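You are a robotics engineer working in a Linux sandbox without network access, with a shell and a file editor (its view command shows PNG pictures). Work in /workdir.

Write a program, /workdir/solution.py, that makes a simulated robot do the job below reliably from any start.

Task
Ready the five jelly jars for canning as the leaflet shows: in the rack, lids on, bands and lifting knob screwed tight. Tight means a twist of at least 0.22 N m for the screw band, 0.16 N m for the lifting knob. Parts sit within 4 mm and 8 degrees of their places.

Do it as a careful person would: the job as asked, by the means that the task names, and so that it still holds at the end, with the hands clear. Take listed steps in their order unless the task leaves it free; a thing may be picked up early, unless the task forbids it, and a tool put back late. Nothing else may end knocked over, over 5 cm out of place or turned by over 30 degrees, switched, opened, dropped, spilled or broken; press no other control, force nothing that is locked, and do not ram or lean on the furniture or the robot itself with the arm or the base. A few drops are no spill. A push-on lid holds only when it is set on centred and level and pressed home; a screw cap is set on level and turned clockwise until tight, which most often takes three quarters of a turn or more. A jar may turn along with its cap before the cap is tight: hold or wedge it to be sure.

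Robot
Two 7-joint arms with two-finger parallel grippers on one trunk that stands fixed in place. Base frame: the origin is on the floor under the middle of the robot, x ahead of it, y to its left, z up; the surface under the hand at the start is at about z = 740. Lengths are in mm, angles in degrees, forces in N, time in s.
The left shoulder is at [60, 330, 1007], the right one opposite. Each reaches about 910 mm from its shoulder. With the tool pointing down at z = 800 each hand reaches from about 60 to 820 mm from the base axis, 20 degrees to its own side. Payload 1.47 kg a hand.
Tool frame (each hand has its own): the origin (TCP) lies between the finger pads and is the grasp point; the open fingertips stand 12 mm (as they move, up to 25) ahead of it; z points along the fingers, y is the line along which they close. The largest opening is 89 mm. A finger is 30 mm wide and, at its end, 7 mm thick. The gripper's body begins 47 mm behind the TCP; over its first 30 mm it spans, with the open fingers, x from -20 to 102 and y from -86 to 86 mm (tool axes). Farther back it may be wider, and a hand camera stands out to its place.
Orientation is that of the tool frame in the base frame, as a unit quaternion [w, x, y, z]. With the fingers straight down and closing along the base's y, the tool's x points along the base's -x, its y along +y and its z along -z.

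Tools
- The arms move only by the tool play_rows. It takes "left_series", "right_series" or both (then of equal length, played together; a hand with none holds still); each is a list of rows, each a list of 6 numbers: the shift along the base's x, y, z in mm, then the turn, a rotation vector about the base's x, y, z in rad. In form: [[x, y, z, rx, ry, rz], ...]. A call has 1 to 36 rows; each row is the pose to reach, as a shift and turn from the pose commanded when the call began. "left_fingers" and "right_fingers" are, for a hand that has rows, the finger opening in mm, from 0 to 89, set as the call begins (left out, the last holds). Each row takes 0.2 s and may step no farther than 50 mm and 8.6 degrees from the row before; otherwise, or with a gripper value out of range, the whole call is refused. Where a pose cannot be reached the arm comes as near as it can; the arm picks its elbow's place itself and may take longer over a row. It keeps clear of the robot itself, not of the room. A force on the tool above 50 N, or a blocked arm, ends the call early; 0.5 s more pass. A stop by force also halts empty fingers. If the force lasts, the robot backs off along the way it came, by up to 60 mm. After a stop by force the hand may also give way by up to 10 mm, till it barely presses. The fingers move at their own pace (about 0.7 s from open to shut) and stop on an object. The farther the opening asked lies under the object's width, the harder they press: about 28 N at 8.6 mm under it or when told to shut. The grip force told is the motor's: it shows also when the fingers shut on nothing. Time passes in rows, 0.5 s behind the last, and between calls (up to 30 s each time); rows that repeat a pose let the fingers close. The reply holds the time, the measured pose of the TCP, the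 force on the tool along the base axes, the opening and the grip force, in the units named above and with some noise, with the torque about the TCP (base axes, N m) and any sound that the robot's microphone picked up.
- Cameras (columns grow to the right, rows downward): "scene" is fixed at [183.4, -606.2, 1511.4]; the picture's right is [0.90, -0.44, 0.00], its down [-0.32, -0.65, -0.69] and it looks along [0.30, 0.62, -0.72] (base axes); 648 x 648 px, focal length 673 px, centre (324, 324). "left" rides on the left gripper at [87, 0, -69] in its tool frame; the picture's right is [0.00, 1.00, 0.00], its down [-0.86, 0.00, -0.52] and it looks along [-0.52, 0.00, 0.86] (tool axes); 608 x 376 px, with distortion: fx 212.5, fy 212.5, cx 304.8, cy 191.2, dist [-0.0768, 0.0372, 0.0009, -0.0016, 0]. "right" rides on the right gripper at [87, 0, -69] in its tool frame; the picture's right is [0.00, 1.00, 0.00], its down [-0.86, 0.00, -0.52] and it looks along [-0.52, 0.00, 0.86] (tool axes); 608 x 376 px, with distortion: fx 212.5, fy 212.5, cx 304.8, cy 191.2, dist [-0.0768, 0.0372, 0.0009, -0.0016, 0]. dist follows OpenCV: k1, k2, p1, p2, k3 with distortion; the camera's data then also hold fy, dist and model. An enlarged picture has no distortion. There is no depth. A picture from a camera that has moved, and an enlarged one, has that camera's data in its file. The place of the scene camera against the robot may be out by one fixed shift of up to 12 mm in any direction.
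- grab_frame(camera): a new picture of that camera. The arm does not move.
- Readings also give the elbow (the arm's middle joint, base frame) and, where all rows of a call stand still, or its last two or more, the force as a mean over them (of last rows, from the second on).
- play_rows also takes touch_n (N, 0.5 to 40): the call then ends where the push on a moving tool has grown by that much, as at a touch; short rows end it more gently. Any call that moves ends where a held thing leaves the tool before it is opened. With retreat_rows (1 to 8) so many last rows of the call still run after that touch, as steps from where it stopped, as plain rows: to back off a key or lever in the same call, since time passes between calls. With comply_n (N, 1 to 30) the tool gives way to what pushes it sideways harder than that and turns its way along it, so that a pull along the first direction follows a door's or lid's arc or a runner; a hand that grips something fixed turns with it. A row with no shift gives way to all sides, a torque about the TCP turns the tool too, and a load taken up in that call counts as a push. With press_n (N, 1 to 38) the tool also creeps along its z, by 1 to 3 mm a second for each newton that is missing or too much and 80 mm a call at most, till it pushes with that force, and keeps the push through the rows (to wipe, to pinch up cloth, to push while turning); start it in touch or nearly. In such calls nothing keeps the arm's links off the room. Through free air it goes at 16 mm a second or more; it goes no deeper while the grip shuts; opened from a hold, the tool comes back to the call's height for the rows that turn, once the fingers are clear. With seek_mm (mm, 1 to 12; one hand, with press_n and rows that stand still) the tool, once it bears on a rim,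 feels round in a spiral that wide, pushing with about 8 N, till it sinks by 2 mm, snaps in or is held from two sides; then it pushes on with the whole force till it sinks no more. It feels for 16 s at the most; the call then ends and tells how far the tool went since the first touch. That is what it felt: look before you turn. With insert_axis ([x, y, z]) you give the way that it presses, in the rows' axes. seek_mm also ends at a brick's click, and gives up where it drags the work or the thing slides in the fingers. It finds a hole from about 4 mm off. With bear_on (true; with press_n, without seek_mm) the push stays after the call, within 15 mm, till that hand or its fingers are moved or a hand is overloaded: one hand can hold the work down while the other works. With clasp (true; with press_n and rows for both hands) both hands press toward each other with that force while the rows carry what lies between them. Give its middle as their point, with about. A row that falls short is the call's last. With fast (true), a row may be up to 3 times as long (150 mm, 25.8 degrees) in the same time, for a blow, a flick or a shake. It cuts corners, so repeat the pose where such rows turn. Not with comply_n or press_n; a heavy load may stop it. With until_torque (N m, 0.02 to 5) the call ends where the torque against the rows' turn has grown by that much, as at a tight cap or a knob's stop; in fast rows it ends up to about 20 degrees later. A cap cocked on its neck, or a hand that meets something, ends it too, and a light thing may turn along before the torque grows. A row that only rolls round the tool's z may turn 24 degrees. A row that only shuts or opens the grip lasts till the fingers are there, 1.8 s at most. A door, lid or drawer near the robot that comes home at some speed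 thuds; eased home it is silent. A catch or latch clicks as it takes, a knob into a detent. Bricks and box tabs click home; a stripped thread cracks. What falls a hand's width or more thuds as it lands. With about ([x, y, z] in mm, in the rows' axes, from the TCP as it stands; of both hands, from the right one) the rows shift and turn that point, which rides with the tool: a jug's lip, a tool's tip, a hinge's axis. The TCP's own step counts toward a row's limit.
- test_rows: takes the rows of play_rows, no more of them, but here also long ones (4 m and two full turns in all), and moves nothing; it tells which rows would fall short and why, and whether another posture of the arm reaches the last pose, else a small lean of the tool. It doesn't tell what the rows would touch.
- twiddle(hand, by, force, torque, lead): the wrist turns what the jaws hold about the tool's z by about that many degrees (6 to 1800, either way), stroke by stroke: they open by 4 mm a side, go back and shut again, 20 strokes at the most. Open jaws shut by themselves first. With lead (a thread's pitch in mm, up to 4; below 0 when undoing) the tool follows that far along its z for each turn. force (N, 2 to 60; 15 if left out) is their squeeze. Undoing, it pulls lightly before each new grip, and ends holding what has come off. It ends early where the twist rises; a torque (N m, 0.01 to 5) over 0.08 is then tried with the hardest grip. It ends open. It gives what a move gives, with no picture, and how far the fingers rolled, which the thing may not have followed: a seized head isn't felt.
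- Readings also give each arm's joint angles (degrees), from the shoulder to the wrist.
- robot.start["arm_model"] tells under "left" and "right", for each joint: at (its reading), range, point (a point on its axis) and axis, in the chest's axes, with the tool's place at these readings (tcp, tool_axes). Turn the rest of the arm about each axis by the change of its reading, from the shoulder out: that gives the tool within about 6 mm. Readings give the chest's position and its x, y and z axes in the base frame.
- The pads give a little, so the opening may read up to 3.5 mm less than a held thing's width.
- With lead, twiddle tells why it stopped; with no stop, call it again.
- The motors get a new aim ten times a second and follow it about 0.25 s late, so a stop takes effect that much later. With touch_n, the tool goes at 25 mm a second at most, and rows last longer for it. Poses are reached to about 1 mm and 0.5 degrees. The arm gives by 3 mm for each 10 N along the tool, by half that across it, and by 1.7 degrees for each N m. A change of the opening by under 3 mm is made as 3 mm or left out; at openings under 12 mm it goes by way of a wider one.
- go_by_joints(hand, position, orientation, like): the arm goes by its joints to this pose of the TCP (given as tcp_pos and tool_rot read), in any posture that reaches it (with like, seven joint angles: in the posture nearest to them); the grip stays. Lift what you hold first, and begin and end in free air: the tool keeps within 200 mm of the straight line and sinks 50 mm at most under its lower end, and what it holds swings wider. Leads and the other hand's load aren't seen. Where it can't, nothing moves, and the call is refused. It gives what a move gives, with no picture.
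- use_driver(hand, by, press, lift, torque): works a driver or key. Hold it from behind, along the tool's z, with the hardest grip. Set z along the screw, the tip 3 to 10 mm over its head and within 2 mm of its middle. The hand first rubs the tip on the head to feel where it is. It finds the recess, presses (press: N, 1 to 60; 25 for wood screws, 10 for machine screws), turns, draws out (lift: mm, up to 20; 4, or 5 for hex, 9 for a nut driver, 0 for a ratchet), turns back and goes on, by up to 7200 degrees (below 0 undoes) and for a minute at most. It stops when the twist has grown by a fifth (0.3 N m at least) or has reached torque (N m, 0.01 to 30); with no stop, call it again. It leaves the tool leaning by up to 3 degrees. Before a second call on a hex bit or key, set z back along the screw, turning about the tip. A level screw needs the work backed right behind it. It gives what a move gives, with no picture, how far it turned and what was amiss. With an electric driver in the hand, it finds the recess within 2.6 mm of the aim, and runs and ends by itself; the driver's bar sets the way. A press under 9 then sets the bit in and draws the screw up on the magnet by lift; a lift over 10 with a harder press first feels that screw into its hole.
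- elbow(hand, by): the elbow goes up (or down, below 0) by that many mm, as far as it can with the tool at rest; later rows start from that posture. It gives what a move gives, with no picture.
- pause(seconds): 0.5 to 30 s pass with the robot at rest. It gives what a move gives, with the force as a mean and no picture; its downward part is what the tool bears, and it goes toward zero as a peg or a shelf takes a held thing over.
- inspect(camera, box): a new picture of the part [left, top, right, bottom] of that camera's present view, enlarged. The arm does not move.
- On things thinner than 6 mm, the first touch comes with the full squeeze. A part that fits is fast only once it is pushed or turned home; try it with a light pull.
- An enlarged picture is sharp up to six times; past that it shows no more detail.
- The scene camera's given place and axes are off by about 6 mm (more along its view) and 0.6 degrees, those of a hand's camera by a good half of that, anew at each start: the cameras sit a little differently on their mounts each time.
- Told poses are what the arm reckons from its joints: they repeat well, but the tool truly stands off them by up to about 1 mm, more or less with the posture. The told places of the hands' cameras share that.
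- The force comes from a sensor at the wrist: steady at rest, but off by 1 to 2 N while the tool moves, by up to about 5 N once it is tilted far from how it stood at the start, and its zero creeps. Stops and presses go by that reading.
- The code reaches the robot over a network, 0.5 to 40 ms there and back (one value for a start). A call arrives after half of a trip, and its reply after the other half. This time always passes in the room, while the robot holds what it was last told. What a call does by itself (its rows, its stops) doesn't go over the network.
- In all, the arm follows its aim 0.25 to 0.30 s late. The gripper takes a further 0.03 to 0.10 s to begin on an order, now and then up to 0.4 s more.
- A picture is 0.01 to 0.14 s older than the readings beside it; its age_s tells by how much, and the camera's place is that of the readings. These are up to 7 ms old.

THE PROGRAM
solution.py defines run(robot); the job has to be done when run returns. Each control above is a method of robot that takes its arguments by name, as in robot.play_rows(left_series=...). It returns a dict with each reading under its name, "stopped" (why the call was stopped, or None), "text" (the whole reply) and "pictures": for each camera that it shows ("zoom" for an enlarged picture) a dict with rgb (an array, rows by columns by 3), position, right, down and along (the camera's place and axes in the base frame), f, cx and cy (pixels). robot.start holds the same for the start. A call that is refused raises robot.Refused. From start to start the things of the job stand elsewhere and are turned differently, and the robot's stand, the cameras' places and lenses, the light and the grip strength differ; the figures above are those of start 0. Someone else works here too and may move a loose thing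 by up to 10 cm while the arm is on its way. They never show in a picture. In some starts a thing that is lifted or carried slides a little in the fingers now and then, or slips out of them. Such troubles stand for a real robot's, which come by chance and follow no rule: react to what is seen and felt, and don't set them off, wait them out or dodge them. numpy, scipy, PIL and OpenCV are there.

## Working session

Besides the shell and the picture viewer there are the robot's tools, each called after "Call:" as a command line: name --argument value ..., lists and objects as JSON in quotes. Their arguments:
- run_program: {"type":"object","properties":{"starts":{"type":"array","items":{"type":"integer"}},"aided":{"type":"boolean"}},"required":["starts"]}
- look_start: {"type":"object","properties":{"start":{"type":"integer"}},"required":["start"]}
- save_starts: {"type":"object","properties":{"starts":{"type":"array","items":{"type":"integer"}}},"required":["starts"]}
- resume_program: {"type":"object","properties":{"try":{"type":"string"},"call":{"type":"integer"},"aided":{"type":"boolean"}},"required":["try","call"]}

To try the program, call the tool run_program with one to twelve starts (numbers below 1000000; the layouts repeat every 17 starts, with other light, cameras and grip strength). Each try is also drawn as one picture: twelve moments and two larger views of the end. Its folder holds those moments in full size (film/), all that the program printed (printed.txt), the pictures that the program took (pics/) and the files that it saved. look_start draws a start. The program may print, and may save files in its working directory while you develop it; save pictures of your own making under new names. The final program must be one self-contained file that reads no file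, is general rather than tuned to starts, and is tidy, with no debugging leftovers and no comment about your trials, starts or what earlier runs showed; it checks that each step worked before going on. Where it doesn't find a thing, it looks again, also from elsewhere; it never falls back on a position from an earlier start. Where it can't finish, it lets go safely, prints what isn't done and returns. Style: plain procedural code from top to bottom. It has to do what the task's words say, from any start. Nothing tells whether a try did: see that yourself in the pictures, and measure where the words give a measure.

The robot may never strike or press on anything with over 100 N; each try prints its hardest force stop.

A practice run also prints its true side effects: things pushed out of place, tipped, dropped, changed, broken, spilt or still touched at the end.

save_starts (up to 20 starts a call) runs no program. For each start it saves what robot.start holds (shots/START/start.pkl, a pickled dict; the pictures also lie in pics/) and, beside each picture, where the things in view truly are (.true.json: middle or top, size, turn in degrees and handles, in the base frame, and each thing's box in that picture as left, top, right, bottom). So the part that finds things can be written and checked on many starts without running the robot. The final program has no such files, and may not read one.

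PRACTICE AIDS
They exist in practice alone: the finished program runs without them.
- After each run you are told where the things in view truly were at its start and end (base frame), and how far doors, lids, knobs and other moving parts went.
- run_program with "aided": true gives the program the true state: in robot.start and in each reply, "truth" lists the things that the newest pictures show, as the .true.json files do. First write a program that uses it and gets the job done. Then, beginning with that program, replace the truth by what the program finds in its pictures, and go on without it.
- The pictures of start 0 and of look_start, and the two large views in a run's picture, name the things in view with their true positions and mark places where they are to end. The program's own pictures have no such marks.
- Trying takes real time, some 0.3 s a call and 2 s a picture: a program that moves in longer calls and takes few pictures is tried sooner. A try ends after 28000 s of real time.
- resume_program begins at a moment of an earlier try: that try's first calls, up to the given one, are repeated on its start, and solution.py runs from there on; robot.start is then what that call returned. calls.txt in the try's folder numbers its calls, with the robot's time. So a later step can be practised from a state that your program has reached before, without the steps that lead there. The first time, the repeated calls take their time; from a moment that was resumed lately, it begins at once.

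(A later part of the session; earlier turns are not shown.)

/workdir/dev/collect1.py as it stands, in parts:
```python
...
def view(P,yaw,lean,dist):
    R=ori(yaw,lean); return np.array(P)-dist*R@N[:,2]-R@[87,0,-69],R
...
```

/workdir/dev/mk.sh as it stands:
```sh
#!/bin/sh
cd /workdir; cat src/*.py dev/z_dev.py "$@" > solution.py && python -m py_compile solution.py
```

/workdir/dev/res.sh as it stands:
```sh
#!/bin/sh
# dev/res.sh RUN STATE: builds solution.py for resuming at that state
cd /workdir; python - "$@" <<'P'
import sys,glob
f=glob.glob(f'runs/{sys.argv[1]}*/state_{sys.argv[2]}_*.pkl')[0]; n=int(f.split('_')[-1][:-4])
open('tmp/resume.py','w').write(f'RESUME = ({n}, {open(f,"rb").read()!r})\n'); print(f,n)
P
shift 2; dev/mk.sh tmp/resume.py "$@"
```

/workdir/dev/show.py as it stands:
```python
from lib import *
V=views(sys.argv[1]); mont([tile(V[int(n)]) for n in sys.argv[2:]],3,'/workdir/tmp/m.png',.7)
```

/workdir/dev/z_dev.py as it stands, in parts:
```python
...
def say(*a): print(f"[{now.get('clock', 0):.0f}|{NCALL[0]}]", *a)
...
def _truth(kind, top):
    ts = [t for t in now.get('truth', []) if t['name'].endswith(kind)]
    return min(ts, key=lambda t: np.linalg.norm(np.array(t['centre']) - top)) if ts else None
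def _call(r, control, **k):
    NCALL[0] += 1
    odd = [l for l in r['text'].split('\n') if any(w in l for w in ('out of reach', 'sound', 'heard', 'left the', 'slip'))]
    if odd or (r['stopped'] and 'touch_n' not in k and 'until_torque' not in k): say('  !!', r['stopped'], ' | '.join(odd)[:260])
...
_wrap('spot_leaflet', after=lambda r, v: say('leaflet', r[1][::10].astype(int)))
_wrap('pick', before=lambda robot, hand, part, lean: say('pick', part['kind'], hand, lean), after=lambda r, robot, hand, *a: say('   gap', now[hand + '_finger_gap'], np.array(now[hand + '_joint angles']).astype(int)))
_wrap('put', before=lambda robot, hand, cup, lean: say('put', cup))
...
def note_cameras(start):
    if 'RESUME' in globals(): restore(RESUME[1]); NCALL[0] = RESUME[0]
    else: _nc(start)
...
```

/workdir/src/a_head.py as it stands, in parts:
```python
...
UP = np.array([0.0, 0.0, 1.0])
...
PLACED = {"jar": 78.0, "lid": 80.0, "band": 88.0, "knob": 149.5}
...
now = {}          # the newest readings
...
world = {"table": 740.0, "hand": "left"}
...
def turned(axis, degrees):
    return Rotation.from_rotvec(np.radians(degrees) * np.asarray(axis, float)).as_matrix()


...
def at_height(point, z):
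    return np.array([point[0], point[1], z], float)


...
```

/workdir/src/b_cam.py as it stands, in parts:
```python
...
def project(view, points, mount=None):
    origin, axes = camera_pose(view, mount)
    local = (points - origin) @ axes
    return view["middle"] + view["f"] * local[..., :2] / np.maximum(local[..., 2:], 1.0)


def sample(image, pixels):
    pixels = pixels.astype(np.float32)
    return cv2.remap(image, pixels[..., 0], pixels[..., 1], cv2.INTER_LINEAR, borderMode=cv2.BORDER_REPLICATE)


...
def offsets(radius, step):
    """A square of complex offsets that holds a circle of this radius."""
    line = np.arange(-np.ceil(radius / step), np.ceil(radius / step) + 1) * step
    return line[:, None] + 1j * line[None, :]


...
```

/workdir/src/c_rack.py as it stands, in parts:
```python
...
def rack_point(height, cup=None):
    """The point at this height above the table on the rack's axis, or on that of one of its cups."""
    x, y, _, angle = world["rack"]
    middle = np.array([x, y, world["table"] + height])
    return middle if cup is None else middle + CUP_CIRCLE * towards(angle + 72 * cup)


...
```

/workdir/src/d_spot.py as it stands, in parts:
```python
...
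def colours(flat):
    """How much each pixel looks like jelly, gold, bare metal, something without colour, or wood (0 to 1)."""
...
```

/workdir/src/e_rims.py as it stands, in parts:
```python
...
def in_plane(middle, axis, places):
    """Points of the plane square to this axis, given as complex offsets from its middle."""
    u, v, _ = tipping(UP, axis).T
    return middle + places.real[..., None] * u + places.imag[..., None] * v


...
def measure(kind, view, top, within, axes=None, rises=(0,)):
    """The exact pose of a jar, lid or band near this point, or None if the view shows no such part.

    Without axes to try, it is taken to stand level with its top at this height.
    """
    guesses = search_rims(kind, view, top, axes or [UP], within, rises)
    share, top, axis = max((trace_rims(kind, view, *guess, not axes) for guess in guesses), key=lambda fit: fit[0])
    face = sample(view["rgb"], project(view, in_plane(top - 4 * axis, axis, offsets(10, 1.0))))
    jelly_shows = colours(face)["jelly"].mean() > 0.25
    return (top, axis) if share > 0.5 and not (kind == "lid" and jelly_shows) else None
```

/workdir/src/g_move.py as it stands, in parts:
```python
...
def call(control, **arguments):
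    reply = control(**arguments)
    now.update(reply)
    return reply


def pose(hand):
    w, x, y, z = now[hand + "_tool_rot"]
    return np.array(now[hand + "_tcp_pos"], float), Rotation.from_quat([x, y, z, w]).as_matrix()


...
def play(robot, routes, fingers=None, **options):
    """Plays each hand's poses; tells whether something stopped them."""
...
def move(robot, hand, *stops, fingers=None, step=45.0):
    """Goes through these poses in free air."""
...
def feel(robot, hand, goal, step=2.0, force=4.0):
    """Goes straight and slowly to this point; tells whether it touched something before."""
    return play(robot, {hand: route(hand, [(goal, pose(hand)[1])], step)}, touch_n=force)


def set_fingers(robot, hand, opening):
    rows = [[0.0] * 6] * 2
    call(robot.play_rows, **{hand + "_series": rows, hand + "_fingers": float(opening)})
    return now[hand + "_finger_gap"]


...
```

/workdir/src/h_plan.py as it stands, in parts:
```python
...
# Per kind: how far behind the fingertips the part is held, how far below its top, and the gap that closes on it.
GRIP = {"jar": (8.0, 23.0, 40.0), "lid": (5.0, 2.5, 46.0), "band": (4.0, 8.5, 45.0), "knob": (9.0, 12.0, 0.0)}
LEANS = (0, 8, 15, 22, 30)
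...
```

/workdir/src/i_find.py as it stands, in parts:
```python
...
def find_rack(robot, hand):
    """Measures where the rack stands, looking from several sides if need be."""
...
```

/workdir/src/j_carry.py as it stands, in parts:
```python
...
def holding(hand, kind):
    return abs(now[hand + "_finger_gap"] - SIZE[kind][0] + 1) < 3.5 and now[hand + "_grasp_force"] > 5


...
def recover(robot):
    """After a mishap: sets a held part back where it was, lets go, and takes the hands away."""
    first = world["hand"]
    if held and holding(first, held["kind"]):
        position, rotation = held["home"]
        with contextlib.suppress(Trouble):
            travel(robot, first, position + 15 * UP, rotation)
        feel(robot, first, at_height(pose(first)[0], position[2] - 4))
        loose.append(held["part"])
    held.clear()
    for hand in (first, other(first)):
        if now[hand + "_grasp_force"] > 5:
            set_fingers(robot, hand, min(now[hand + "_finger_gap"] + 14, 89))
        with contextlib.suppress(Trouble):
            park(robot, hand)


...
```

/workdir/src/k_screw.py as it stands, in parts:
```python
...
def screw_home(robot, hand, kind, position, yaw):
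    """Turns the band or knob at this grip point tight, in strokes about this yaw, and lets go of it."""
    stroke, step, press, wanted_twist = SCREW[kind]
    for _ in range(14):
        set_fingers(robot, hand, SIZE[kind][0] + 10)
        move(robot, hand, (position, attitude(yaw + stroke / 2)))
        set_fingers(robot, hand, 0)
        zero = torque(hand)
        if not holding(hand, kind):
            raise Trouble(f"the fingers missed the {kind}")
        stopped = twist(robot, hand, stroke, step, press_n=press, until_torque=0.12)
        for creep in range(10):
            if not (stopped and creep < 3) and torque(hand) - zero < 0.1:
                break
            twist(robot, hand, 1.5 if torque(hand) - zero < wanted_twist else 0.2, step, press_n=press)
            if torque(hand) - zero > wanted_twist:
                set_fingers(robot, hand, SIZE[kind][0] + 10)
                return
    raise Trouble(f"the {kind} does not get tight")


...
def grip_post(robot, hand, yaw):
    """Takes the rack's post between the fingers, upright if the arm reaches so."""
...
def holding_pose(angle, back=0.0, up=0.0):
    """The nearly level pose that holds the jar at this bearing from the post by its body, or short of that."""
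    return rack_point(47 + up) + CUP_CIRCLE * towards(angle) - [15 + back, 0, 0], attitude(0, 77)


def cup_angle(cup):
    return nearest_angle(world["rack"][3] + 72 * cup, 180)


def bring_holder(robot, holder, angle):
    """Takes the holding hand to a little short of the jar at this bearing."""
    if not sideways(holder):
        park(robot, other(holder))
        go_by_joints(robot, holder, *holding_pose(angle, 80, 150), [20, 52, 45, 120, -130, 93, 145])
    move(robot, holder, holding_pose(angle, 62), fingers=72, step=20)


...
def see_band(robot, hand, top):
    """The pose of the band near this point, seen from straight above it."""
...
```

Call:
run_program --starts '[4,7]' --aided true

```text
start 4: the program ran to its end; ended at 840 s after 509 calls; force stops 0; side effects: none; picture: runs/025_start4/film.png
truly, at the start (base frame, mm): canner rack middle [560.0, 40.0, 799.0], turned -90.0 degrees; plum jelly jar middle [530.0, 398.0, 783.0], turned -90.0 degrees; flat jar lid middle [547.0, -146.0, 763.0], turned -100.0 degrees; plum jelly jar middle [530.0, 310.0, 783.0], turned -90.0 degrees; flat jar lid middle [531.0, -233.0, 763.0], turned -100.0 degrees; plum jelly jar middle [541.0, 492.0, 776.0], turned -43.0 degrees; flat jar lid middle [515.0, -319.0, 763.0], turned -100.0 degrees; plum jelly jar middle [420.0, 337.0, 783.0], turned 50.0 degrees; flat jar lid middle [633.0, -162.0, 763.0], turned -100.0 degrees; plum jelly jar middle [649.0, 200.0, 783.0], turned 153.0 degrees; flat jar lid middle [617.0, -249.0, 763.0], turned -100.0 degrees; screw band middle [406.0, -23.0, 748.0], turned -179.0 degrees; screw band middle [385.0, -206.0, 752.0], turned 46.0 degrees; screw band middle [588.0, -367.0, 755.0], turned 77.0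 degrees; screw band middle [554.0, 212.0, 755.0], turned -60.0 degrees; screw band middle [674.0, 350.0, 752.0], turned 51.0 degrees
truly, at the end (base frame, mm): canner rack middle [578.0, 59.0, 799.0], turned 134.0 degrees; plum jelly jar middle [610.0, -8.0, 782.0], turned 58.0 degrees; flat jar lid middle [525.0, 7.0, 818.0], turned 171.0 degrees; plum jelly jar middle [514.0, 94.0, 782.0], turned -130.0 degrees; flat jar lid middle [514.0, 94.0, 818.0], turned -75.0 degrees; plum jelly jar middle [592.0, 130.0, 782.0], turned -153.0 degrees; flat jar lid middle [592.0, 129.0, 818.0], turned -132.0 degrees; plum jelly jar middle [525.0, 7.0, 782.0], turned -114.0 degrees; flat jar lid middle [610.0, -8.0, 818.0], turned 177.0 degrees; plum jelly jar middle [650.0, 68.0, 782.0], turned 1.0 degrees; flat jar lid middle [650.0, 68.0, 818.0], turned 99.0 degrees; screw band middle [650.0, 68.0, 815.0], turned -46.0 degrees; screw band middle [592.0, 130.0, 815.0], turned -83.0 degrees; screw band middle [610.0, -8.0, 820.0], turned -91.0 degrees; screw band middle [525.0, 7.0, 820.0], turned -165.0 degrees; screw band middle [514.0, 94.0, 820.0], turned 6.0 degrees
array([-0.8,  0.9]), -155.0)
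[645|420]    rack l 34 [565.1  48.  746.  -64.9] (array([-0.9,  1. ]), -155.0)
[645|420] turn 3 151 144
[649|422]    feel False [-0.2  0.4 -0.2] [-0.1, 0.4, 0.0]
[654|425]    feel False [ 0.3 -0.3 -0.2] [-0.2, -0.4, -0.8]
[659|428]    turned [0.1, -0.1, -0.4] [-5.5, -5.2, 5.1] [490.5  89.6 787.4] [  24   51   41  117 -128   91  146]
[661|430]    band l free q0.98 [507.1  90.8 827. ] d[ 1.  -0.1 -1. ] tilt 0.1 err [-0.9  0.8 -0.5] t0
[666|432]    feel False [ 0.  -0.2  0.9] [-0.4, 0.5, -0.1]
[675|436]    twist 90.0 False [507.6  91.6 831.1] -45 [-0.6, 2.7, 4.4] T 0.03 -0.07 57.3
[688|440]    twist 90.0 False [507.   92.4 829.3] -45 [-1.3, 4.2, 4.0] T 0.03 -0.05 57.0
[702|444]    twist 90.0 False [506.9  91.9 828.2] -45 [-4.7, 7.8, 4.9] T 0.02 -0.03 57.0
[718|448]    twist 90.0 False [506.2  93.1 829. ] -45 [-4.7, 10.0, 3.2] T 0.04 -0.03 57.0
Mishap: the left hand fell short.
[738|457]    rack l 34 [570.1  51.5 746.  -67.9] (array([0.1, 0.5]), -158.0)
[750|463]    rack l 35 [569.8  51.4 746.  -67.9] (array([-0.2,  0.4]), -158.0)
[750|463] turn 3 148 144
[755|465]    feel False [ 0.1 -0.4 -0.1] [0.3, -0.1, -0.4]
[760|468]    feel False [-0.3  0.2 -0.5] [-0.1, -0.7, -0.8]
[764|471]    turned [0.3, 0.0, -0.3] [-5.4, -6.4, 5.5] [494.4  92.4 787.7] [  24   52   41  116 -128   90  145]
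[766|473]    band l free q0.94 [510.8  93.8 823.2] d[ 0.  -0.5 -4.8] tilt 0.4 err [-1.3  0.8 -1.3] t0
[770|475]    feel False [0.  0.7 0. ] [0.2, 0.1, -0.4]
[780|479]    twist 90.0 False [510.9  94.9 831.2] -45 [-1.9, 3.5, 3.3] T 0.02 -0.06 57.3
[792|483]    twist 90.0 True [511.4  93.7 829.5] -24 [-0.3, -0.3, -0.8] T -0.05 0.12 56.3
[793|484]    twist 1.5 False [511.6  93.7 829.5] -25 [-0.9, 0.7, 4.9] T -0.05 0.04 56.3
[795|485]    twist 1.5 False [511.5  93.9 829.5] -26 [-0.5, -0.1, 4.5] T 0.21 -0.13 56.3
[796|486]    twist 1.5 False [511.7  93.8 829.5] -28 [0.3, -0.3, 2.3] T 0.34 -0.25 56.3
[800|489]    band l free q0.92 [511.5  94.1 821.3] d[ 0.8  0.3 -1.7] tilt 0.6 err [-1.5  1.1 -1.2] t0
[803|491] == state 32
[807|494]    rack l 35 [571.7  53.  746.  -69. ] (array([-0.3,  1. ]), -159.0)
[807|494] turn 4 219 144
[813|496]    feel False [-0.3 -0.1 -0.3] [0.0, 0.3, -0.4]
[818|499]    feel False [0.3 0.4 0. ] [0.1, -0.5, -0.9]
[827|503]    turned [0.0, 0.2, -0.4] [-4.1, -6.0, 3.5] [497.4  93.8 787.7] [  24   52   41  115 -128   90  145]
Mishap: the left hand fell short.
Not done: 3 bands to tighten, 1 knob to screw tight.
[840|509] END [3, 3, 3, 3, 3]

start 7: the program ran to its end; ended at 614 s after 519 calls; force stops 0; side effects: jelly lid4 on the floor; picture: runs/025_start7/film.png
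truly, at the start (base frame, mm): canner rack middle [696.0, 47.0, 799.0], turned -93.0 degrees; plum jelly jar middle [701.0, 406.0, 783.0], turned -95.0 degrees; flat jar lid middle [704.0, -145.0, 763.0], turned -92.0 degrees; plum jelly jar middle [693.0, 318.0, 783.0], turned -95.0 degrees; flat jar lid middle [701.0, -233.0, 763.0], turned -92.0 degrees; plum jelly jar middle [678.0, 244.0, 783.0], turned 162.0 degrees; flat jar lid middle [698.0, -321.0, 763.0], turned -92.0 degrees; plum jelly jar middle [778.0, 260.0, 783.0], turned 160.0 degrees; flat jar lid middle [792.0, -148.0, 763.0], turned -92.0 degrees; plum jelly jar middle [534.0, 130.0, 776.0], turned -168.0 degrees; flat jar lid middle [789.0, -236.0, 763.0], turned -92.0 degrees; screw band middle [628.0, -120.0, 755.0], turned 25.0 degrees; screw band middle [613.0, -231.0, 755.0], turned 88.0 degrees; screw band middle [578.0, -329.0, 755.0], turned -156.0 degrees; screw band middle [801.0, 442.0, 754.0], turned -33.0 degrees; screw band middle [616.0, 337.0, 755.0], turned 17.0 degrees
truly, at the end (base frame, mm): 
 l free q0.82 NOT FOUND near [639.   92.9 820. ]
[397|305]    lid l level q0.99 [635.1   7.3 819.9] d[ 0.4  0.1 -0.1] tilt 0.1 err [ 0.1  0.3 -0.6] t0
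[398|307]    lid l level q0.62 NOT FOUND near [715.  -23.4 820. ]
[398|307]    lid l free q0.86 NOT FOUND near [715.  -23.4 820. ]
[401|309]    lid l level q0.61 NOT FOUND near [715.  -23.4 820. ]
[401|309]    lid l free q0.84 NOT FOUND near [715.  -23.4 820. ]
[406|312]   !! None heard: thud, thud
[416|329] stock lid [[788, -236], [700, -320], [792, -148]]
[423|332]    lid r level q0.24 NOT FOUND near [ 788.7 -236.3  766. ]
[423|332]    lid r level q0.18 NOT FOUND near [ 788.7 -236.3  745. ]
[423|332]    lid r level q0.25 NOT FOUND near [ 788.7 -236.3  752. ]
[423|332]    lid r free q0.42 NOT FOUND near [ 788.7 -236.3  766. ]
[429|336] stock lid [[700, -320], [792, -148]]
[442|355] stock lid [[700, -320], [792, -148]]
[448|358]    lid r level q0.92 [ 698.6 -321.7  766. ] d[-1.4 -1.7 -0. ] tilt 0.1
[462|378] stock lid [[698, -321], [792, -148]]
[465|379] pick lid right 8
[468|381]    lid r level q0.85 [ 698.3 -322.2  766. ] d[-0.3 -0.5 -0. ] tilt 0.1
[471|383]    feel False [-0.2  0.9 -0.2] [-0.1, -0.4, -0.1]
[478|385]    gap 49.2 [ 1 37 -1 94  1 40  0]
[478|385] put 4
[481|387]    jar r level q0.86 [715.4 -22.4 818.1] d[0.5 1.  0.1] tilt 0.1
[483|389]    lid r level q0.94 [715.6 -22.8 842. ] d[ 0.2 -0.5 -0.1] tilt 0.1
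[483|389]    held moved [-0.2  0.6  0.1] 0.4
[488|392]    feel True [ 0.7 -0.2  4.1] [0.5, 0.2, 0.9]
[492|396]    lid r level q0.99 [716.2 -22.3 819.9] d[ 0.7  0.  -0.1] tilt 0.1
[507|416] stock lid [[792, -148]]
[513|419]    lid r level q1.00 [ 791.6 -148.6  766. ] d[-0.4 -0.6  0. ] tilt 0.0
[528|439] stock lid [[791, -148]]
[531|440] pick lid right 15
[535|442]    lid r level q0.96 [ 791.5 -148.5  766. ] d[-0.1  0.1 -0. ] tilt 0.0
[537|444]    feel False [-0.7  0.7  0.5] [0.1, -0.1, 0.2]
[544|446]    gap 49.2 [10 57  6 61 -7 46  3]
[544|446] put 2
[548|448]    jar r level q0.73 [639.4  92.9 818.1] d[0.4 0.  0.1] tilt 0.0
[550|450]    lid r level q0.97 [640.   92.8 843.5] d[ 0.3 -0.3 -0.1] tilt 0.1
[550|450]    held moved [0.1 0.4 0.1] 0.2
[555|453]    feel False [1.1 0.7 3.5] [0.0, -0.5, 3.7]
[559|457]    lid r level q0.95 [640.4  93.5 819.9] d[ 1.   0.6 -0.1] tilt 0.1
[575|477] stock lid []
[593|497] stock lid []
[608|517] stock lid []
Mishap: no lid is found.
Not done: 2 lids to put in place, 5 bands to put in place, 5 bands to tighten, 1 knob to screw tight.
[614|519] END [1, 1, 2, 2, 2]
```

```bash
cd /workdir/runs; grep -v 'rack [lr]' 025_start4/printed.txt | cut -c1-150 | awk 'NR>48' | grep -v 'held moved' | head -118; grep -n 'Mishap\|!!' 025_start7/printed.txt
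```

```text
[174|121]    jar l level q0.87 [581.9 111.  817.9] d[ 0.3 -0.2 -0.1] tilt 0.1 err [-1.1  1.  -0.1] t0
[177|123]    jar l free q0.91 [647.9 201.2 818.6] d[-2.1  1.2 -0.4] tilt 0.2 err [-1.3  1.3 -0.4] t0
[177|123] pick jar left 0
[180|125]    jar l free q0.77 [648.  201.6 818.4] d[ 0.1  0.4 -0.2] tilt 0.2 err [-1.2  1.7 -0.6] t0
[183|127]    feel False [ 0.2 -0.3 -0.2] [-0.5, -0.1, 0.4]
[186|129]    gap 54.4 [ -2  35  17  93 -12  53   7]
[186|129] put 2
[190|133]    jar l free q0.95 [501.2  84.6 857.9] d[ 0.5 -0.2  0.1] tilt 0.1 err [-0.7  1.5 -0.1] t0
[196|136]    feel True [ 1.  -0.1  3.6] [0.2, 0.0, -1.8]
[200|140]    jar l level q0.91 [501.6  83.3 817.9] d[ 1.2 -1.  -0.1] tilt 0.1 err [-0.4  0.3 -0.1] t0
[200|140] == state 10
[203|142]    lid l level q0.96 [ 546.2 -145.1  766. ] d[-1.8  0.9 -0. ] tilt 0.0 err [-0.8  0.9  0.5] t0
[203|142] pick lid left 0
[206|144]    lid l level q0.75 [ 546.2 -145.1  766. ] d[ 0. -0. -0.] tilt 0.0 err [-0.8  0.9  0.5] t0
[208|146]    feel False [-0.1  0.  -0.3] [-0.4, 0.2, 0.5]
[211|148]    gap 48.3 [ 30  55  24  64 -21  64  10]
[211|148] put 0
[214|150]    jar l level q0.85 [632.8  41.7 818. ] d[ 0.1 -0.4 -0. ] tilt 0.1 err [-0.2  1.7 -0. ] t0
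[215|152]    lid l level q0.79 [633.4  41.1 842.8] d[ 0.1 -0.2 -0.1] tilt 0.1 err [-0.6  1.1  0.3] t0
[220|155]    feel True [0.6 0.  7.1] [0.5, -0.5, 1.5]
[224|159]    lid l level q0.77 [633.1  42.2 820. ] d[ 0.3  0.5 -0. ] tilt 0.1 err [-0.9  1.2 -0.5] t0
[230|163]    lid r level q0.94 [ 514.9 -320.2  766. ] d[-1.1 -0.2 -0. ] tilt 0.1 err [-0.1 -1.2  0.5] t0
[230|163] pick lid right 0
[232|165]    lid r level q0.91 [ 514.6 -319.9  765.9] d[-0.3  0.3 -0. ] tilt 0.1 err [-0.4 -0.9  0.4] t0
[235|167]    feel False [-0.1 -0.1 -0.4] [-0.2, 0.3, -0.5]
[238|169]    gap 48.3 [ -9  13  10 131  -3  36   2]
[238|169] put 3
[241|171]    jar r level q0.84 [502.3  -4.3 817.9] d[ 1.4 -2.8 -0.1] tilt 0.1 err [ 0.4 -0.3 -0.1] t0
[243|173]    lid r level q0.67 [503.1  -4.9 842.6] d[-0.1 -0.1 -0. ] tilt 0.1 err [0.1 0.1 0.1] t0
[247|176]    feel True [0.1 0.6 8.5] [-0.8, 0.1, 0.1]
[251|180]    lid r level q0.66 [503.  -4. 820.] d[ 0.6  0.4 -0. ] tilt 0.1 err [-0.  -1.  -0.5] t0
[254|182]    lid r level q0.94 [ 530.8 -233.4  765.9] d[-1.2 -1.4 -0.1] tilt 0.1 err [-0.2 -0.4  0.4] t0
[254|182] pick lid right 0
[256|184]    lid r level q0.96 [ 530.5 -233.5  765.9] d[-0.3 -0.1 -0.1] tilt 0.2 err [-0.5 -0.5  0.4] t0
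[259|186]    feel False [ 0.1 -0.6  0.7] [-0.1, 0.5, -0.6]
[261|188]    gap 49.6 [ -3  17  15 125  -7  38   5]
[261|188] put 4
[265|190]    jar r level q0.86 [583.7 -28.7 818. ] d[ 1.  -1.1 -0. ] tilt 0.1 err [ 0.7  0.4 -0. ] t0
[267|192]    lid r level q0.71 [583.3 -28.8 842.3] d[ 0.3 -0.1 -0. ] tilt 0.0 err [ 0.3 -0.7 -0.2] t0
[272|195]    feel True [ 0.5 -0.7  4.4] [-0.3, 0.4, -0.3]
[276|199]    lid r level q0.83 [584.2 -29.6 820. ] d[ 0.5 -0.9 -0. ] tilt 0.1 err [ 0.2 -0.6 -0.5] t0
[280|201]    lid r level q1.00 [ 617.1 -249.1  766. ] d[-0.9  0.9 -0. ] tilt 0.0 err [ 0.1 -0.1  0.5] t0
[280|201] pick lid right 0
[282|203]    lid r level q0.78 [ 617.2 -248.3  766. ] d[ 0.1  0.8 -0. ] tilt 0.1 err [0.2 0.7 0.5] t0
[285|205]    feel False [ 0.8 -0.1  0.4] [-0.2, 0.3, -0.6]
[288|207]    gap 49.3 [  0  29   8 105  -5  45  18]
[288|207] put 2
[291|209]    jar r level q0.82 [501.5  82.5 818. ] d[ 1.1 -1.8 -0. ] tilt 0.0 err [-0.5 -0.5 -0. ] t0
[293|211]    lid r level q0.67 [502.   81.2 843.2] d[ 0.2 -0.1 -0. ] tilt 0.1 err [ 0.  -0.8 -0.3] t0
[298|214]    feel True [0.1 0.7 4.1] [-0.1, 0.4, -0.3]
[302|218]    lid r level q0.75 [501.2  83.3 820. ] d[-0.4  0.8 -0. ] tilt 0.1 err [ 0.2  0.3 -0.5] t0
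[305|220]    lid r level q0.98 [ 633.3 -162.7  766. ] d[-0.7 -0.7 -0. ] tilt 0.0 err [ 0.3 -0.7  0.5] t0
[305|220] pick lid right 8
[307|222]    lid r level q0.80 [ 633.3 -161.9  766. ] d[-0.   0.8 -0. ] tilt 0.1 err [0.3 0.1 0.5] t0
[309|224]    feel False [ 0.1  0.2 -0.1] [-0.5, 0.3, -0.9]
[312|226]    gap 49.3 [  3  31  13 105 -11  35   8]
[312|226] put 1
[315|228]    jar r level q0.84 [583.1 109.9 818. ] d[ 1.3 -1.3  0. ] tilt 0.0 err [ 0.1 -0.1  0. ] t0
[317|230]    lid r level q0.79 [583.3 108.9 842.3] d[ 0.1 -0.9 -0. ] tilt 0.0 err [ 0.3 -0.1 -0.2] t0
[321|233]    feel True [0.9 0.1 7.3] [-0.6, 0.0, 0.0]
[325|237]    lid r level q0.90 [584.3 109.9 820. ] d[ 1.2 -0.1 -0. ] tilt 0.1 err [ 0.3 -0.1 -0.5] t0
[325|237] == state 20
[329|239]    band r free q0.99 [ 587.8 -367.7  761.5] d[-2.2  0.3 -0.5] tilt 0.2 err [-0.2 -0.7 -1. ] t0
[329|239] pick band right 8
[332|241]    band r free q0.99 [ 587.9 -367.5  761.7] d[0.1 0.3 0.2] tilt 0.3 err [-0.1 -0.5 -0.8] t0
[335|243]    feel False [ 0.3 -0.6  0.9] [-0.4, 0.3, -0.9]
[338|245]    gap 57.0 [-10  21   5 123  -4  27   3]
[338|245] put 1
[342|247]    lid r level q1.00 [583.4 110.  819.9] d[ 1.5 -1.3 -0.1] tilt 0.0 err [-0.6 -0.  -0.6] t0
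[344|249]    band r free q0.87 [583.3 109.2 854.1] d[-0.1 -0.3  0.1] tilt 0.4 err [-0.8  0.3 -0.4] t0
[351|252]    feel True [0.2 0.3 3. ] [-0.4, 0.2, -0.5]
[355|256]    band r level q0.90 [584.1 109.7 828. ] d[ 0.7 -0.3 -0. ] tilt 0.0 err [ 0.1 -0.3  0.5] t0
[359|258]    band r free q0.97 [ 383.  -206.1  757.9] d[-3.  -0.1 -4.1] tilt 7.6 err [-1.1 -0.3 -1.5] t8
[359|258] pick band right 0
[362|260]    band r free q0.99 [ 382.8 -206.1  758.2] d[-0.1 -0.   0.3] tilt 7.7 err [-1.2 -0.3 -1.2] t8
[365|262]    feel False [ 0.7 -1.1 -0.1] [-0.4, 0.2, -0.7]
[367|264]    gap 57.3 [  0  -4  21 159  -7  18  23]
[367|264] put 3
[370|266]    lid r level q1.00 [502.6  -4.3 819.9] d[ 1.8 -2.7 -0.1] tilt 0.0 err [-0.4 -1.3 -0.6] t0
[371|268]    band r free q0.90 [502.5  -4.7 853.7] d[ 0.1 -0.2  0.3] tilt 0.5 err [-0.5 -0.7 -0.8] t1
[377|271]    feel True [-0.6  0.6  2.7] [-0.8, 0.1, -0.4]
[381|275]    band r level q0.83 [503.1  -3.4 828. ] d[ 0.5  0.8 -0. ] tilt 0.0 err [ 1.1 -0.4  0.5] t0
[384|277]    band r free q0.94 [405.9 -23.4 754.1] d[-2.1  0.6 -7.9] tilt 0.3 err [-0.1 -0.5 -1.4] t0
[384|277] pick band right 15
[386|279]    band r free q0.78 [405.7 -23.3 753.8] d[-0.3  0.1 -0.3] tilt 0.7 err [-0.4 -0.4 -1.7] t0
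[389|281]    feel False [0.4 0.3 0.7] [-0.4, 0.1, -0.6]
[392|283]    gap 57.3 [ 17  12  21 143 -17  10  13]
[392|283] put 2
[394|285]    lid r level q1.00 [501.6  82.9 819.9] d[ 1.3 -1.4 -0.1] tilt 0.0 err [ 0.6 -0.1 -0.6] t0
[396|287]    band r free q0.87 [501.4  83.3 853.9] d[0.3 0.  0.5] tilt 0.4 err [-0.6 -0.7 -1.6] t0
[402|290]    feel True [0.2 0.3 2.5] [-0.4, 0.4, -0.3]
[406|294]    band r level q0.75 [502.3  83.9 827.9] d[ 0.7  1.  -0.1] tilt 0.1 err [ 0.3 -0.1  0.4] t0
[411|298]    band l free q1.00 [552.8 213.5 761.6] d[-1.2  1.5 -0.4] tilt 0.2 err [-1.2  1.5 -0.9] t0
[411|298] pick band left 0
[414|300]    band l free q0.99 [553.1 213.7 761.6] d[0.2 0.2 0. ] tilt 0.2 err [-1.   1.7 -0.9] t0
[417|302]    feel False [-0.2 -0.7 -0.5] [-0.1, 0.0, 0.4]
[419|304]    gap 57.0 [  1  22  12 119  -7  38  -9]
[419|304] put 0
[422|306]    lid l level q0.86 [632.7  42.  820. ] d[-0.  -0.1 -0. ] tilt 0.0 err [-1.3  1.  -0.5] t0
[424|308]    band l free q0.93 [633.4  43.  855.3] d[-0.1  0.2  0.6] tilt 0.3 err [-0.6  1.1 -0.2] t0
[429|311]    feel True [ 1.  -1.1  3.4] [-0.1, -0.2, 0.3]
[433|315]    band l level q0.86 [634.6  40.8 828. ] d[ 2.  -1.2 -0. ] tilt 0.1 err [0.6 0.8 0.5] t0
[436|317]    band l free q1.00 [673.7 351.  758.8] d[-0.3  1.  -3.2] tilt 9.6 err [-1.5  1.  -0.6] t9
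[436|317] pick band left 15
[438|319]    band l free q0.99 [673.8 351.2 758.9] d[0.1 0.2 0.1] tilt 9.5 err [-1.4  1.2 -0.5] t9
[441|321]    feel False [-0.3 -0.4 -0.2] [-0.2, -0.2, 0.3]
[444|323]    gap 57.3 [-6 35  5 98 -4 40  3]
[444|323] put 4
[447|325]    lid l level q1.00 [583.5 -27.4 820. ] d[ 0.8  0.2 -0. ] tilt 0.0 err [-0.5  1.6 -0.5] t0
[449|327]    band l free q0.91 [583.2 -27.4 854.3] d[-0.1  0.1 -0.2] tilt 0.5 err [-0.8  1.6 -1.2] t0
[455|330]    feel False [ 0.1 -0.2  2.5] [-0.9, 0.7, 3.0]
[459|334]    band l level q0.75 [584.  -28.2 827.9] d[ 0.5 -0.8 -0.1] tilt 0.1 err [-0.   0.8  0.4] t0
[459|334] == state 30
[471|340]    knob 3 132 (array([372.1, 454.5, 775.1]), array([ -0. ,  -0.3, 100. ]))
[489|348] turn 2 144 144
[494|350]    feel False [-0.3 -0.  -0.1] [0.2, 0.4, 0.4]
[499|353]    feel False [-0.9 -0.4 -0.1] [-0.4, -0.5, -0.6]
[503|356]    turned [0.4, 0.2, 0.4] [-4.5, -2.6, 1.7] [484.1  83.9 787.4] [  23   51   42  119 -128   91  146]
83:Mishap: the lid has slipped out.
124:Mishap: the fingers missed the lid.
143:[406|312]   !! None heard: thud, thud
179:Mishap: no lid is found.
```

```bash
cd /workdir/runs; cut -c1-170 025_start4/printed.txt | sed -n '/state 30/,/^\[645/p' ; echo; sed -n '72,143p' 025_start7/printed.txt | cut -c1-140; head -30 025_start4/printed.txt | grep mount
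```

```text
[459|334] == state 30
[471|340]    knob 3 132 (array([372.1, 454.5, 775.1]), array([ -0. ,  -0.3, 100. ]))
[477|342]    rack l 36 [559.4  41.5 746.    0.4] (array([-0.6,  1.5]), -90.0)
[489|348]    rack l 36 [559.4  41.3 746.    0.4] (array([-0.6,  1.3]), -90.0)
[489|348] turn 2 144 144
[494|350]    feel False [-0.3 -0.  -0.1] [0.2, 0.4, 0.4]
[499|353]    feel False [-0.9 -0.4 -0.1] [-0.4, -0.5, -0.6]
[503|356]    turned [0.4, 0.2, 0.4] [-4.5, -2.6, 1.7] [484.1  83.9 787.4] [  23   51   42  119 -128   91  146]
[505|358]    band l free q0.98 [501.7  85.1 826.8] d[ 1.3  0.9 -1.2] tilt 0.2 err [-0.3  1.1 -0.7] t0
[510|360]    feel False [-0.2 -0.1  0.3] [0.1, -0.3, -0.2]
[520|364]    twist 90.0 False [502.6  84.9 830.5] -45 [1.0, 0.4, 3.6] T 0.03 -0.03 57.6
[532|368]    twist 90.0 False [502.2  85.4 831.6] -45 [1.8, -0.1, 3.8] T 0.02 -0.03 57.3
[544|372]    twist 90.0 False [501.8  85.4 829.9] -45 [2.3, 1.0, 2.9] T 0.04 -0.02 57.3
[556|376]    twist 90.0 False [502.3  85.4 831.1] -45 [1.9, 2.1, 4.3] T 0.02 0.0 57.3
[568|380]    twist 90.0 False [501.8  86.3 829.6] -45 [-1.5, 3.8, 5.5] T 0.03 -0.04 57.3
[576|384]    twist 90.0 True [500.8  82.7 830.2] 42 [0.1, 0.7, 0.2] T -0.13 0.13 57.3
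[577|385]    twist 1.5 False [500.9  82.7 830.1] 41 [-1.7, 1.5, 4.4] T 0.17 -0.15 57.3
[578|386]    twist 1.5 False [500.9  82.7 830.1] 40 [-1.9, 1.3, 4.3] T 0.24 -0.21 57.3
[580|387]    twist 1.5 False [500.9  82.8 830. ] 38 [-1.9, 1.1, 4.5] T 0.26 -0.25 57.3
[581|388]    twist 1.5 False [500.9  82.8 829.9] 37 [-2.0, 1.6, 4.6] T 0.22 -0.2 57.0
[582|389]    twist 1.5 False [500.9  82.9 829.8] 35 [-1.9, 1.1, 3.7] T 0.25 -0.23 57.0
[584|390]    twist 1.5 False [500.9  82.9 829.8] 34 [-2.3, 1.3, 4.9] T 0.48 -0.45 57.0
[588|393]    band l free q0.92 [502.6  85.4 821.5] d[ 1.   0.2 -1.5] tilt 0.7 err [-1.4  1.3 -1. ] t0
[591|395] == state 31
[595|398]    rack l 35 [560.7  41.8 746.   -0. ] (array([-0.3,  0.8]), -90.0)
[595|398] turn 3 216 144
[600|400]    feel False [ 0.1 -0.  -0.3] [0.1, -0.2, -0.1]
[606|403]    feel False [-0.4 -0.2  1. ] [-0.4, -0.5, -0.8]
[614|406]    turned [-0.2, 0.3, 0.0] [-4.1, -5.8, 3.1] [486.   82.9 787.8] [  23   51   42  119 -128   92  146]
Mishap: the left hand fell short.
[631|414]    rack l 35 [565.2  47.9 746.  -64.9] (array([-0.8,  0.9]), -155.0)
[645|420]    rack l 34 [565.1  48.  746.  -64.9] (array([-0.9,  1. ]), -155.0)

[198|135]    held moved [-0.   0.1  0. ] 0.1
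[204|138]    feel True [0.4 0.1 4.2] [0.3, -0.1, -1.1]
[208|142]    jar l level q0.77 [769.2  43.5 818. ] d[ 0.2 -0.1 -0. ] tilt 0.0 err [ 0.2 -0.5 -0. ] t0
[208|142] == state 10
[211|144]    lid l level q1.00 [ 703.9 -145.4  766. ] d[-0.1 -1.4 -0. ] tilt 0.0 err [-0.  -0.4  0.5] t0
[211|144] pick lid left 30
[214|146]    lid l level q0.96 [ 703.6 -145.5  766. ] d[-0.3 -0.1  0. ] tilt 0.0 err [-0.4 -0.5  0.5] t0
[216|148]    feel False [-0.1  0.2  0. ] [0.0, -0.1, 0.3]
[223|150]    gap 49.2 [ 15  65  31  63 -30  29  -4]
[223|150] put 1
[226|152]    jar l level q0.60 [722.  115.4 818. ] d[ 0.1 -0.1 -0. ] tilt 0.0 err [ 0.   0.3 -0. ] t0
Mishap: the lid has slipped out.
[235|157]    rack l 27 [695.9  47.3 746.   -2.8] (array([-0.1,  0.3]), -93.0)
[236|159]    lid l level q0.64 NOT FOUND near [768.8  43.7 820. ]
[236|159]    lid l free q0.82 NOT FOUND near [768.8  43.7 820. ]
[239|161]    lid l level q0.59 NOT FOUND near [768.8  43.7 820. ]
[239|161]    lid l free q0.84 NOT FOUND near [768.8  43.7 820. ]
[241|163]    lid l level q0.61 NOT FOUND near [721.9 115.6 820. ]
[241|163]    lid l free q0.79 NOT FOUND near [721.9 115.6 820. ]
[244|165]    lid l level q0.61 NOT FOUND near [721.9 115.6 820. ]
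[244|165]    lid l free q0.82 NOT FOUND near [721.9 115.6 820. ]
[246|167]    lid l level q0.65 NOT FOUND near [639.   93.1 820. ]
[246|167]    lid l free q0.84 NOT FOUND near [639.   93.1 820. ]
[248|169]    lid l level q0.62 NOT FOUND near [639.   93.1 820. ]
[248|169]    lid l free q0.84 NOT FOUND near [639.   93.1 820. ]
[251|171]    lid l level q0.66 NOT FOUND near [634.8   7.4 820. ]
[251|171]    lid l free q0.83 NOT FOUND near [634.8   7.4 820. ]
[254|173]    lid l level q0.65 NOT FOUND near [634.8   7.4 820. ]
[254|173]    lid l free q0.78 NOT FOUND near [634.8   7.4 820. ]
[256|175]    lid l level q0.41 NOT FOUND near [715.  -23.1 820. ]
[256|175]    lid l free q0.84 NOT FOUND near [715.  -23.1 820. ]
[259|177]    lid l level q0.51 NOT FOUND near [715.  -23.1 820. ]
[259|177]    lid l free q0.84 NOT FOUND near [715.  -23.1 820. ]
[274|197] stock lid [[702, -232], [790, -236], [700, -320], [792, -148]]
[281|200]    lid r level q0.93 [ 700.9 -233.8  766. ] d[-1.1 -1.8 -0. ] tilt 0.1 err [-0.1 -0.8  0.5] t0
[295|220] stock lid [[700, -233], [790, -236], [700, -320], [792, -148]]
[298|221] pick lid right 0
[302|223]    lid r level q0.83 [ 701.2 -233.2  766. ] d[ 0.4  0.6 -0. ] tilt 0.1 err [ 0.2 -0.2  0.5] t0
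[304|225]    feel False [ 1.1 -0.5  0.2] [0.2, 0.1, 0.1]
[312|227]    gap 49.2 [  6  45   3  79  -2  55 -28]
[312|227] put 3
[314|229]    jar r level q0.89 [635.    6.9 818. ] d[ 0.1 -0.4  0. ] tilt 0.0 err [-0.1 -0.1  0. ] t0
[316|231]    lid r level q0.85 [635.1   5.5 843.6] d[-0.  -0.7 -0.1] tilt 0.1 err [ 0.2 -0.5  0.1] t0
[316|231]    held moved [-0.4  0.6  0.1] 0.2
[322|234]    feel True [0.5 0.  4. ] [0.3, 0.3, 0.4]
[326|238]    lid r level q0.97 [635.3   7.1 820. ] d[ 0.3  0.1 -0. ] tilt 0.1 err [ 0.3  0.1 -0.5] t0
[339|258] stock lid [[790, -236], [700, -320], [792, -148]]
[347|261]    lid r level q0.98 [ 788.6 -236.4  766. ] d[-1.4 -0.4  0. ] tilt 0.0 err [-0.4 -0.4  0.5] t0
[362|281] stock lid [[788, -236], [700, -320], [792, -148]]
[365|282] pick lid right 15
[368|284]    lid r level q0.95 [ 788.7 -236.3  766. ] d[ 0.1  0.1 -0. ] tilt 0.0 err [-0.3 -0.3  0.5] t0
[371|286]    feel False [-0.7 -0.2 -0.2] [-0.3, -0.1, -0.1]
Mishap: the fingers missed the lid.
[380|291]    rack l 31 [695.9  47.1 746.   -2.8] (array([-0.1,  0.1]), -93.0)
[381|293]    lid l level q0.74 NOT FOUND near [768.8  43.5 820. ]
[381|293]    lid l free q0.84 NOT FOUND near [768.8  43.5 820. ]
[384|295]    lid l level q0.63 NOT FOUND near [768.8  43.5 820. ]
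[384|295]    lid l free q0.82 NOT FOUND near [768.8  43.5 820. ]
[386|297]    lid l level q0.59 NOT FOUND near [721.9 115.3 820. ]
[386|297]    lid l free q0.81 NOT FOUND near [721.9 115.3 820. ]
[389|299]    lid l level q0.62 NOT FOUND near [721.9 115.3 820. ]
[389|299]    lid l free q0.83 NOT FOUND near [721.9 115.3 820. ]
[392|301]    lid l level q0.64 NOT FOUND near [639.   92.9 820. ]
[392|301]    lid l free q0.85 NOT FOUND near [639.   92.9 820. ]
[394|303]    lid l level q0.62 NOT FOUND near [639.   92.9 820. ]
[394|303]    lid l free q0.82 NOT FOUND near [639.   92.9 820. ]
[397|305]    lid l level q0.99 [635.1   7.3 819.9] d[ 0.4  0.1 -0.1] tilt 0.1 err [ 0.1  0.3 -0.6] t0
[398|307]    lid l level q0.62 NOT FOUND near [715.  -23.4 820. ]
[398|307]    lid l free q0.86 NOT FOUND near [715.  -23.4 820. ]
[401|309]    lid l level q0.61 NOT FOUND near [715.  -23.4 820. ]
[401|309]    lid l free q0.84 NOT FOUND near [715.  -23.4 820. ]
[406|312]   !! None heard: thud, thud
[35|31] mount [ 86.7   2.8 -77.4] [-0.3  0.6 -0.3] [559.7  41.4 746.1   0.3] 0.35
[55|43] mount [ 87.8   3.1 -65.9] [ 0.5 -0.   0.5] [560.3  40.1 745.7  -0.2] 0.19
```

View /workdir/runs/025_start7/film.png

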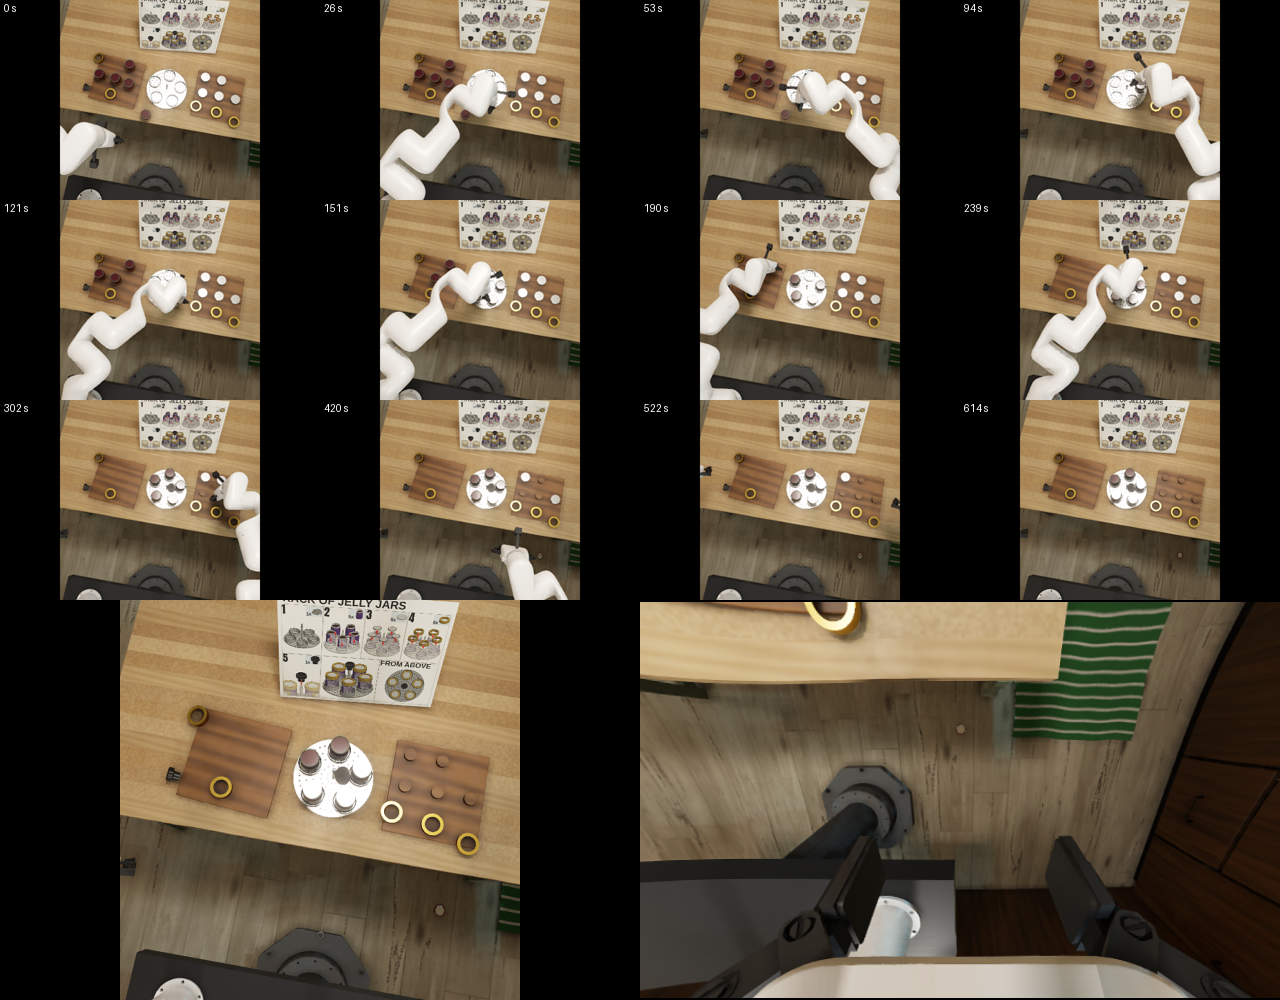

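```bash
cd /workdir/runs/025_start7; sed -n '146,158p;285,292p' calls.txt | cut -c1-260; cd ../../dev; python show.py 025_start7 152 157 163 284 291 293
```

```text
146 213.5 s inspect
147 214.5 s play_rows
148 216.3 s play_rows
149 222.1 s play_rows
150 223.4 s play_rows
151 226.4 s play_rows
152 226.4 s inspect
153 228.3 s play_rows
154 229.4 s play_rows
155 231.7 s go_by_joints
156 235.2 s play_rows
157 235.2 s inspect
158 236.4 s play_rows
285 369.3 s play_rows
286 371.0 s play_rows
287 372.2 s play_rows
288 373.8 s play_rows
289 376.3 s go_by_joints
290 379.8 s play_rows
291 379.8 s inspect
292 381.2 s play_rows
```

View /workdir/tmp/m.png

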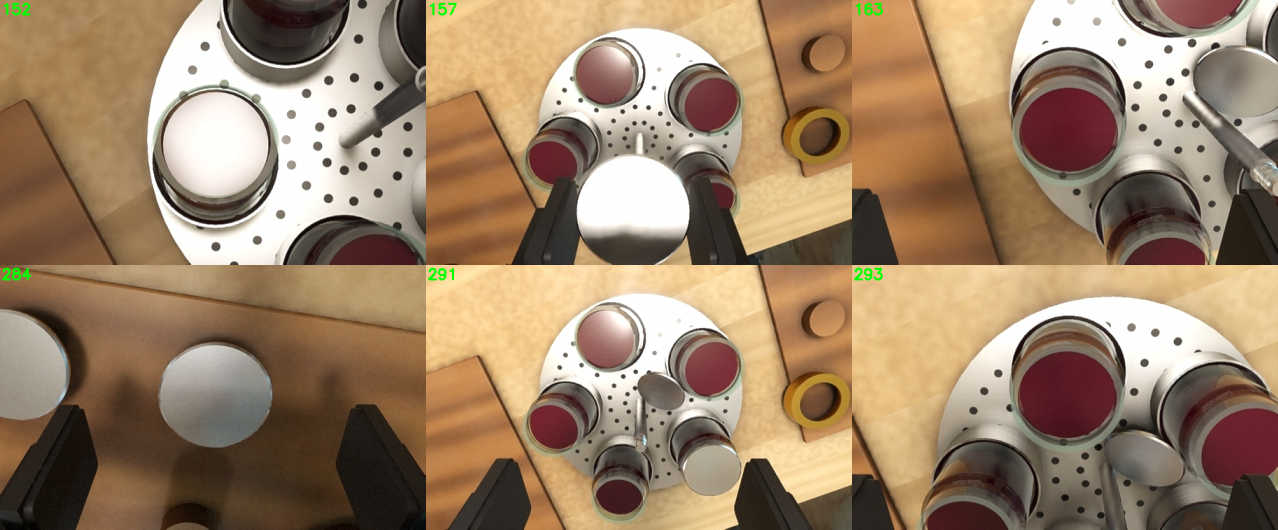

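```bash
cd /workdir; python - <<'E'
def sub(f,a,b):
    s=open(f).read(); assert a in s,(f,a); open(f,'w').write(s.replace(a,b))
sub('src/j_carry.py',' < 3.5 and now[hand + "_grasp_force"] > 5',' < 3.5')
sub('src/j_carry.py','''        if now[hand + "_grasp_force"] > 5:
            set_fingers(robot, hand, min(now[hand + "_finger_gap"] + 14, 89))
''','''        if now[hand + "_finger_gap"] < 62:
            set_fingers(robot, hand, 68)
''')
sub('src/h_plan.py','(5.0, 2.5, 46.0)','(5.0, 2.5, 42.0)')
sub('src/e_rims.py','''    face = sample(view["rgb"], project(view, in_plane(top - 4 * axis, axis, offsets(10, 1.0))))
    jelly_shows = colours(face)["jelly"].mean() > 0.25
    return (top, axis) if share > 0.5 and not (kind == "lid" and jelly_shows) else None
''','''    return (top, axis) if share > 0.5 and not (kind == "lid" and open_jar(view, top)) else None


def open_jar(view, top):
    """Whether what looks like a lid here is the mouth of a jar."""
    face = sample(view["rgb"], project(view, in_plane(top - 4 * UP, UP, offsets(10, 1.0))))
    mouth = at_height(top, world["table"] + PLACED["jar"])
    return colours(face)["jelly"].mean() > 0.25 or abs(top[2] - mouth[2]) < 12 and bool(measure("jar", view, mouth, 8))
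''')
sub('src/k_screw.py','creep < 3','creep < 5')
sub('src/k_screw.py','range(10):\n            if not (stopped','range(12):\n            if not (stopped')
sub('dev/z_dev.py',"('out of reach', 'sound', 'heard', 'left the', 'slip')","('reach', 'sound', 'heard', 'left the', 'slip', 'short', 'itself', 'clear')")
sub('dev/z_dev.py',"say('   gap', now[hand + '_finger_gap'],","say('   gap', now[hand + '_finger_gap'], now[hand + '_grasp_force'],")
E
cat > dev/x_turn.py <<'E'
def dev_run(robot):
    now.update(robot.start); note_cameras(robot.start)
    hand, holder = 'left', 'right'; cup = 3; end = 144
    def rep(tag):
        call(robot.inspect, camera='scene', box=[200, 150, 440, 390]); t = _truth('rack', rack_point(0)); j = _truth('jar', pose(holder)[0])
        say(tag, 'L', pose(hand)[0], now['left_ft_force'], now['left_torque'], now['left_finger_gap'], now['left_grasp_force'], 'R', pose(holder)[0], now['right_ft_force'], now['right_torque'], t and (t['centre'], t['yaw'], t['tilt']), j and (j['centre'], j['yaw'], j['tilt']))
    bring_holder(robot, holder, cup_angle(cup)); find_rack(robot, hand)
    start = cup_angle(cup)
    grip_post(robot, hand, (start - end) / 2); rep('post')
    move(robot, holder, holding_pose(start, 50)); feel(robot, holder, holding_pose(start)[0], step=5, force=6); set_fingers(robot, holder, 40); rep('jar')
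    position, rotation = pose(hand)
    for a, b in ((start, start - 8), (start - 8, start - 36), (start - 36, end)):
        angles = np.r_[np.linspace(a, b, int(abs(b - a) / 3.5) + 2)[1:], b, b]
        play(robot, {hand: [(position, turned(UP, angle - start) @ rotation) for angle in angles], holder: [holding_pose(angle) for angle in angles]}); rep('turn')
    robot.grab_frame(camera='left')
    world["rack"][3] += end - start
    set_fingers(robot, hand, 36); rep('open')
    try: see_band(robot, hand, rack_point(PLACED['band'], cup))
    except Trouble as t: print(t, now['text'][:1500])
    rep('band')
E
dev/res.sh 025_start4 31 dev/x_turn.py
```

```text
runs/025_start4/state_31_395.pkl 395
```

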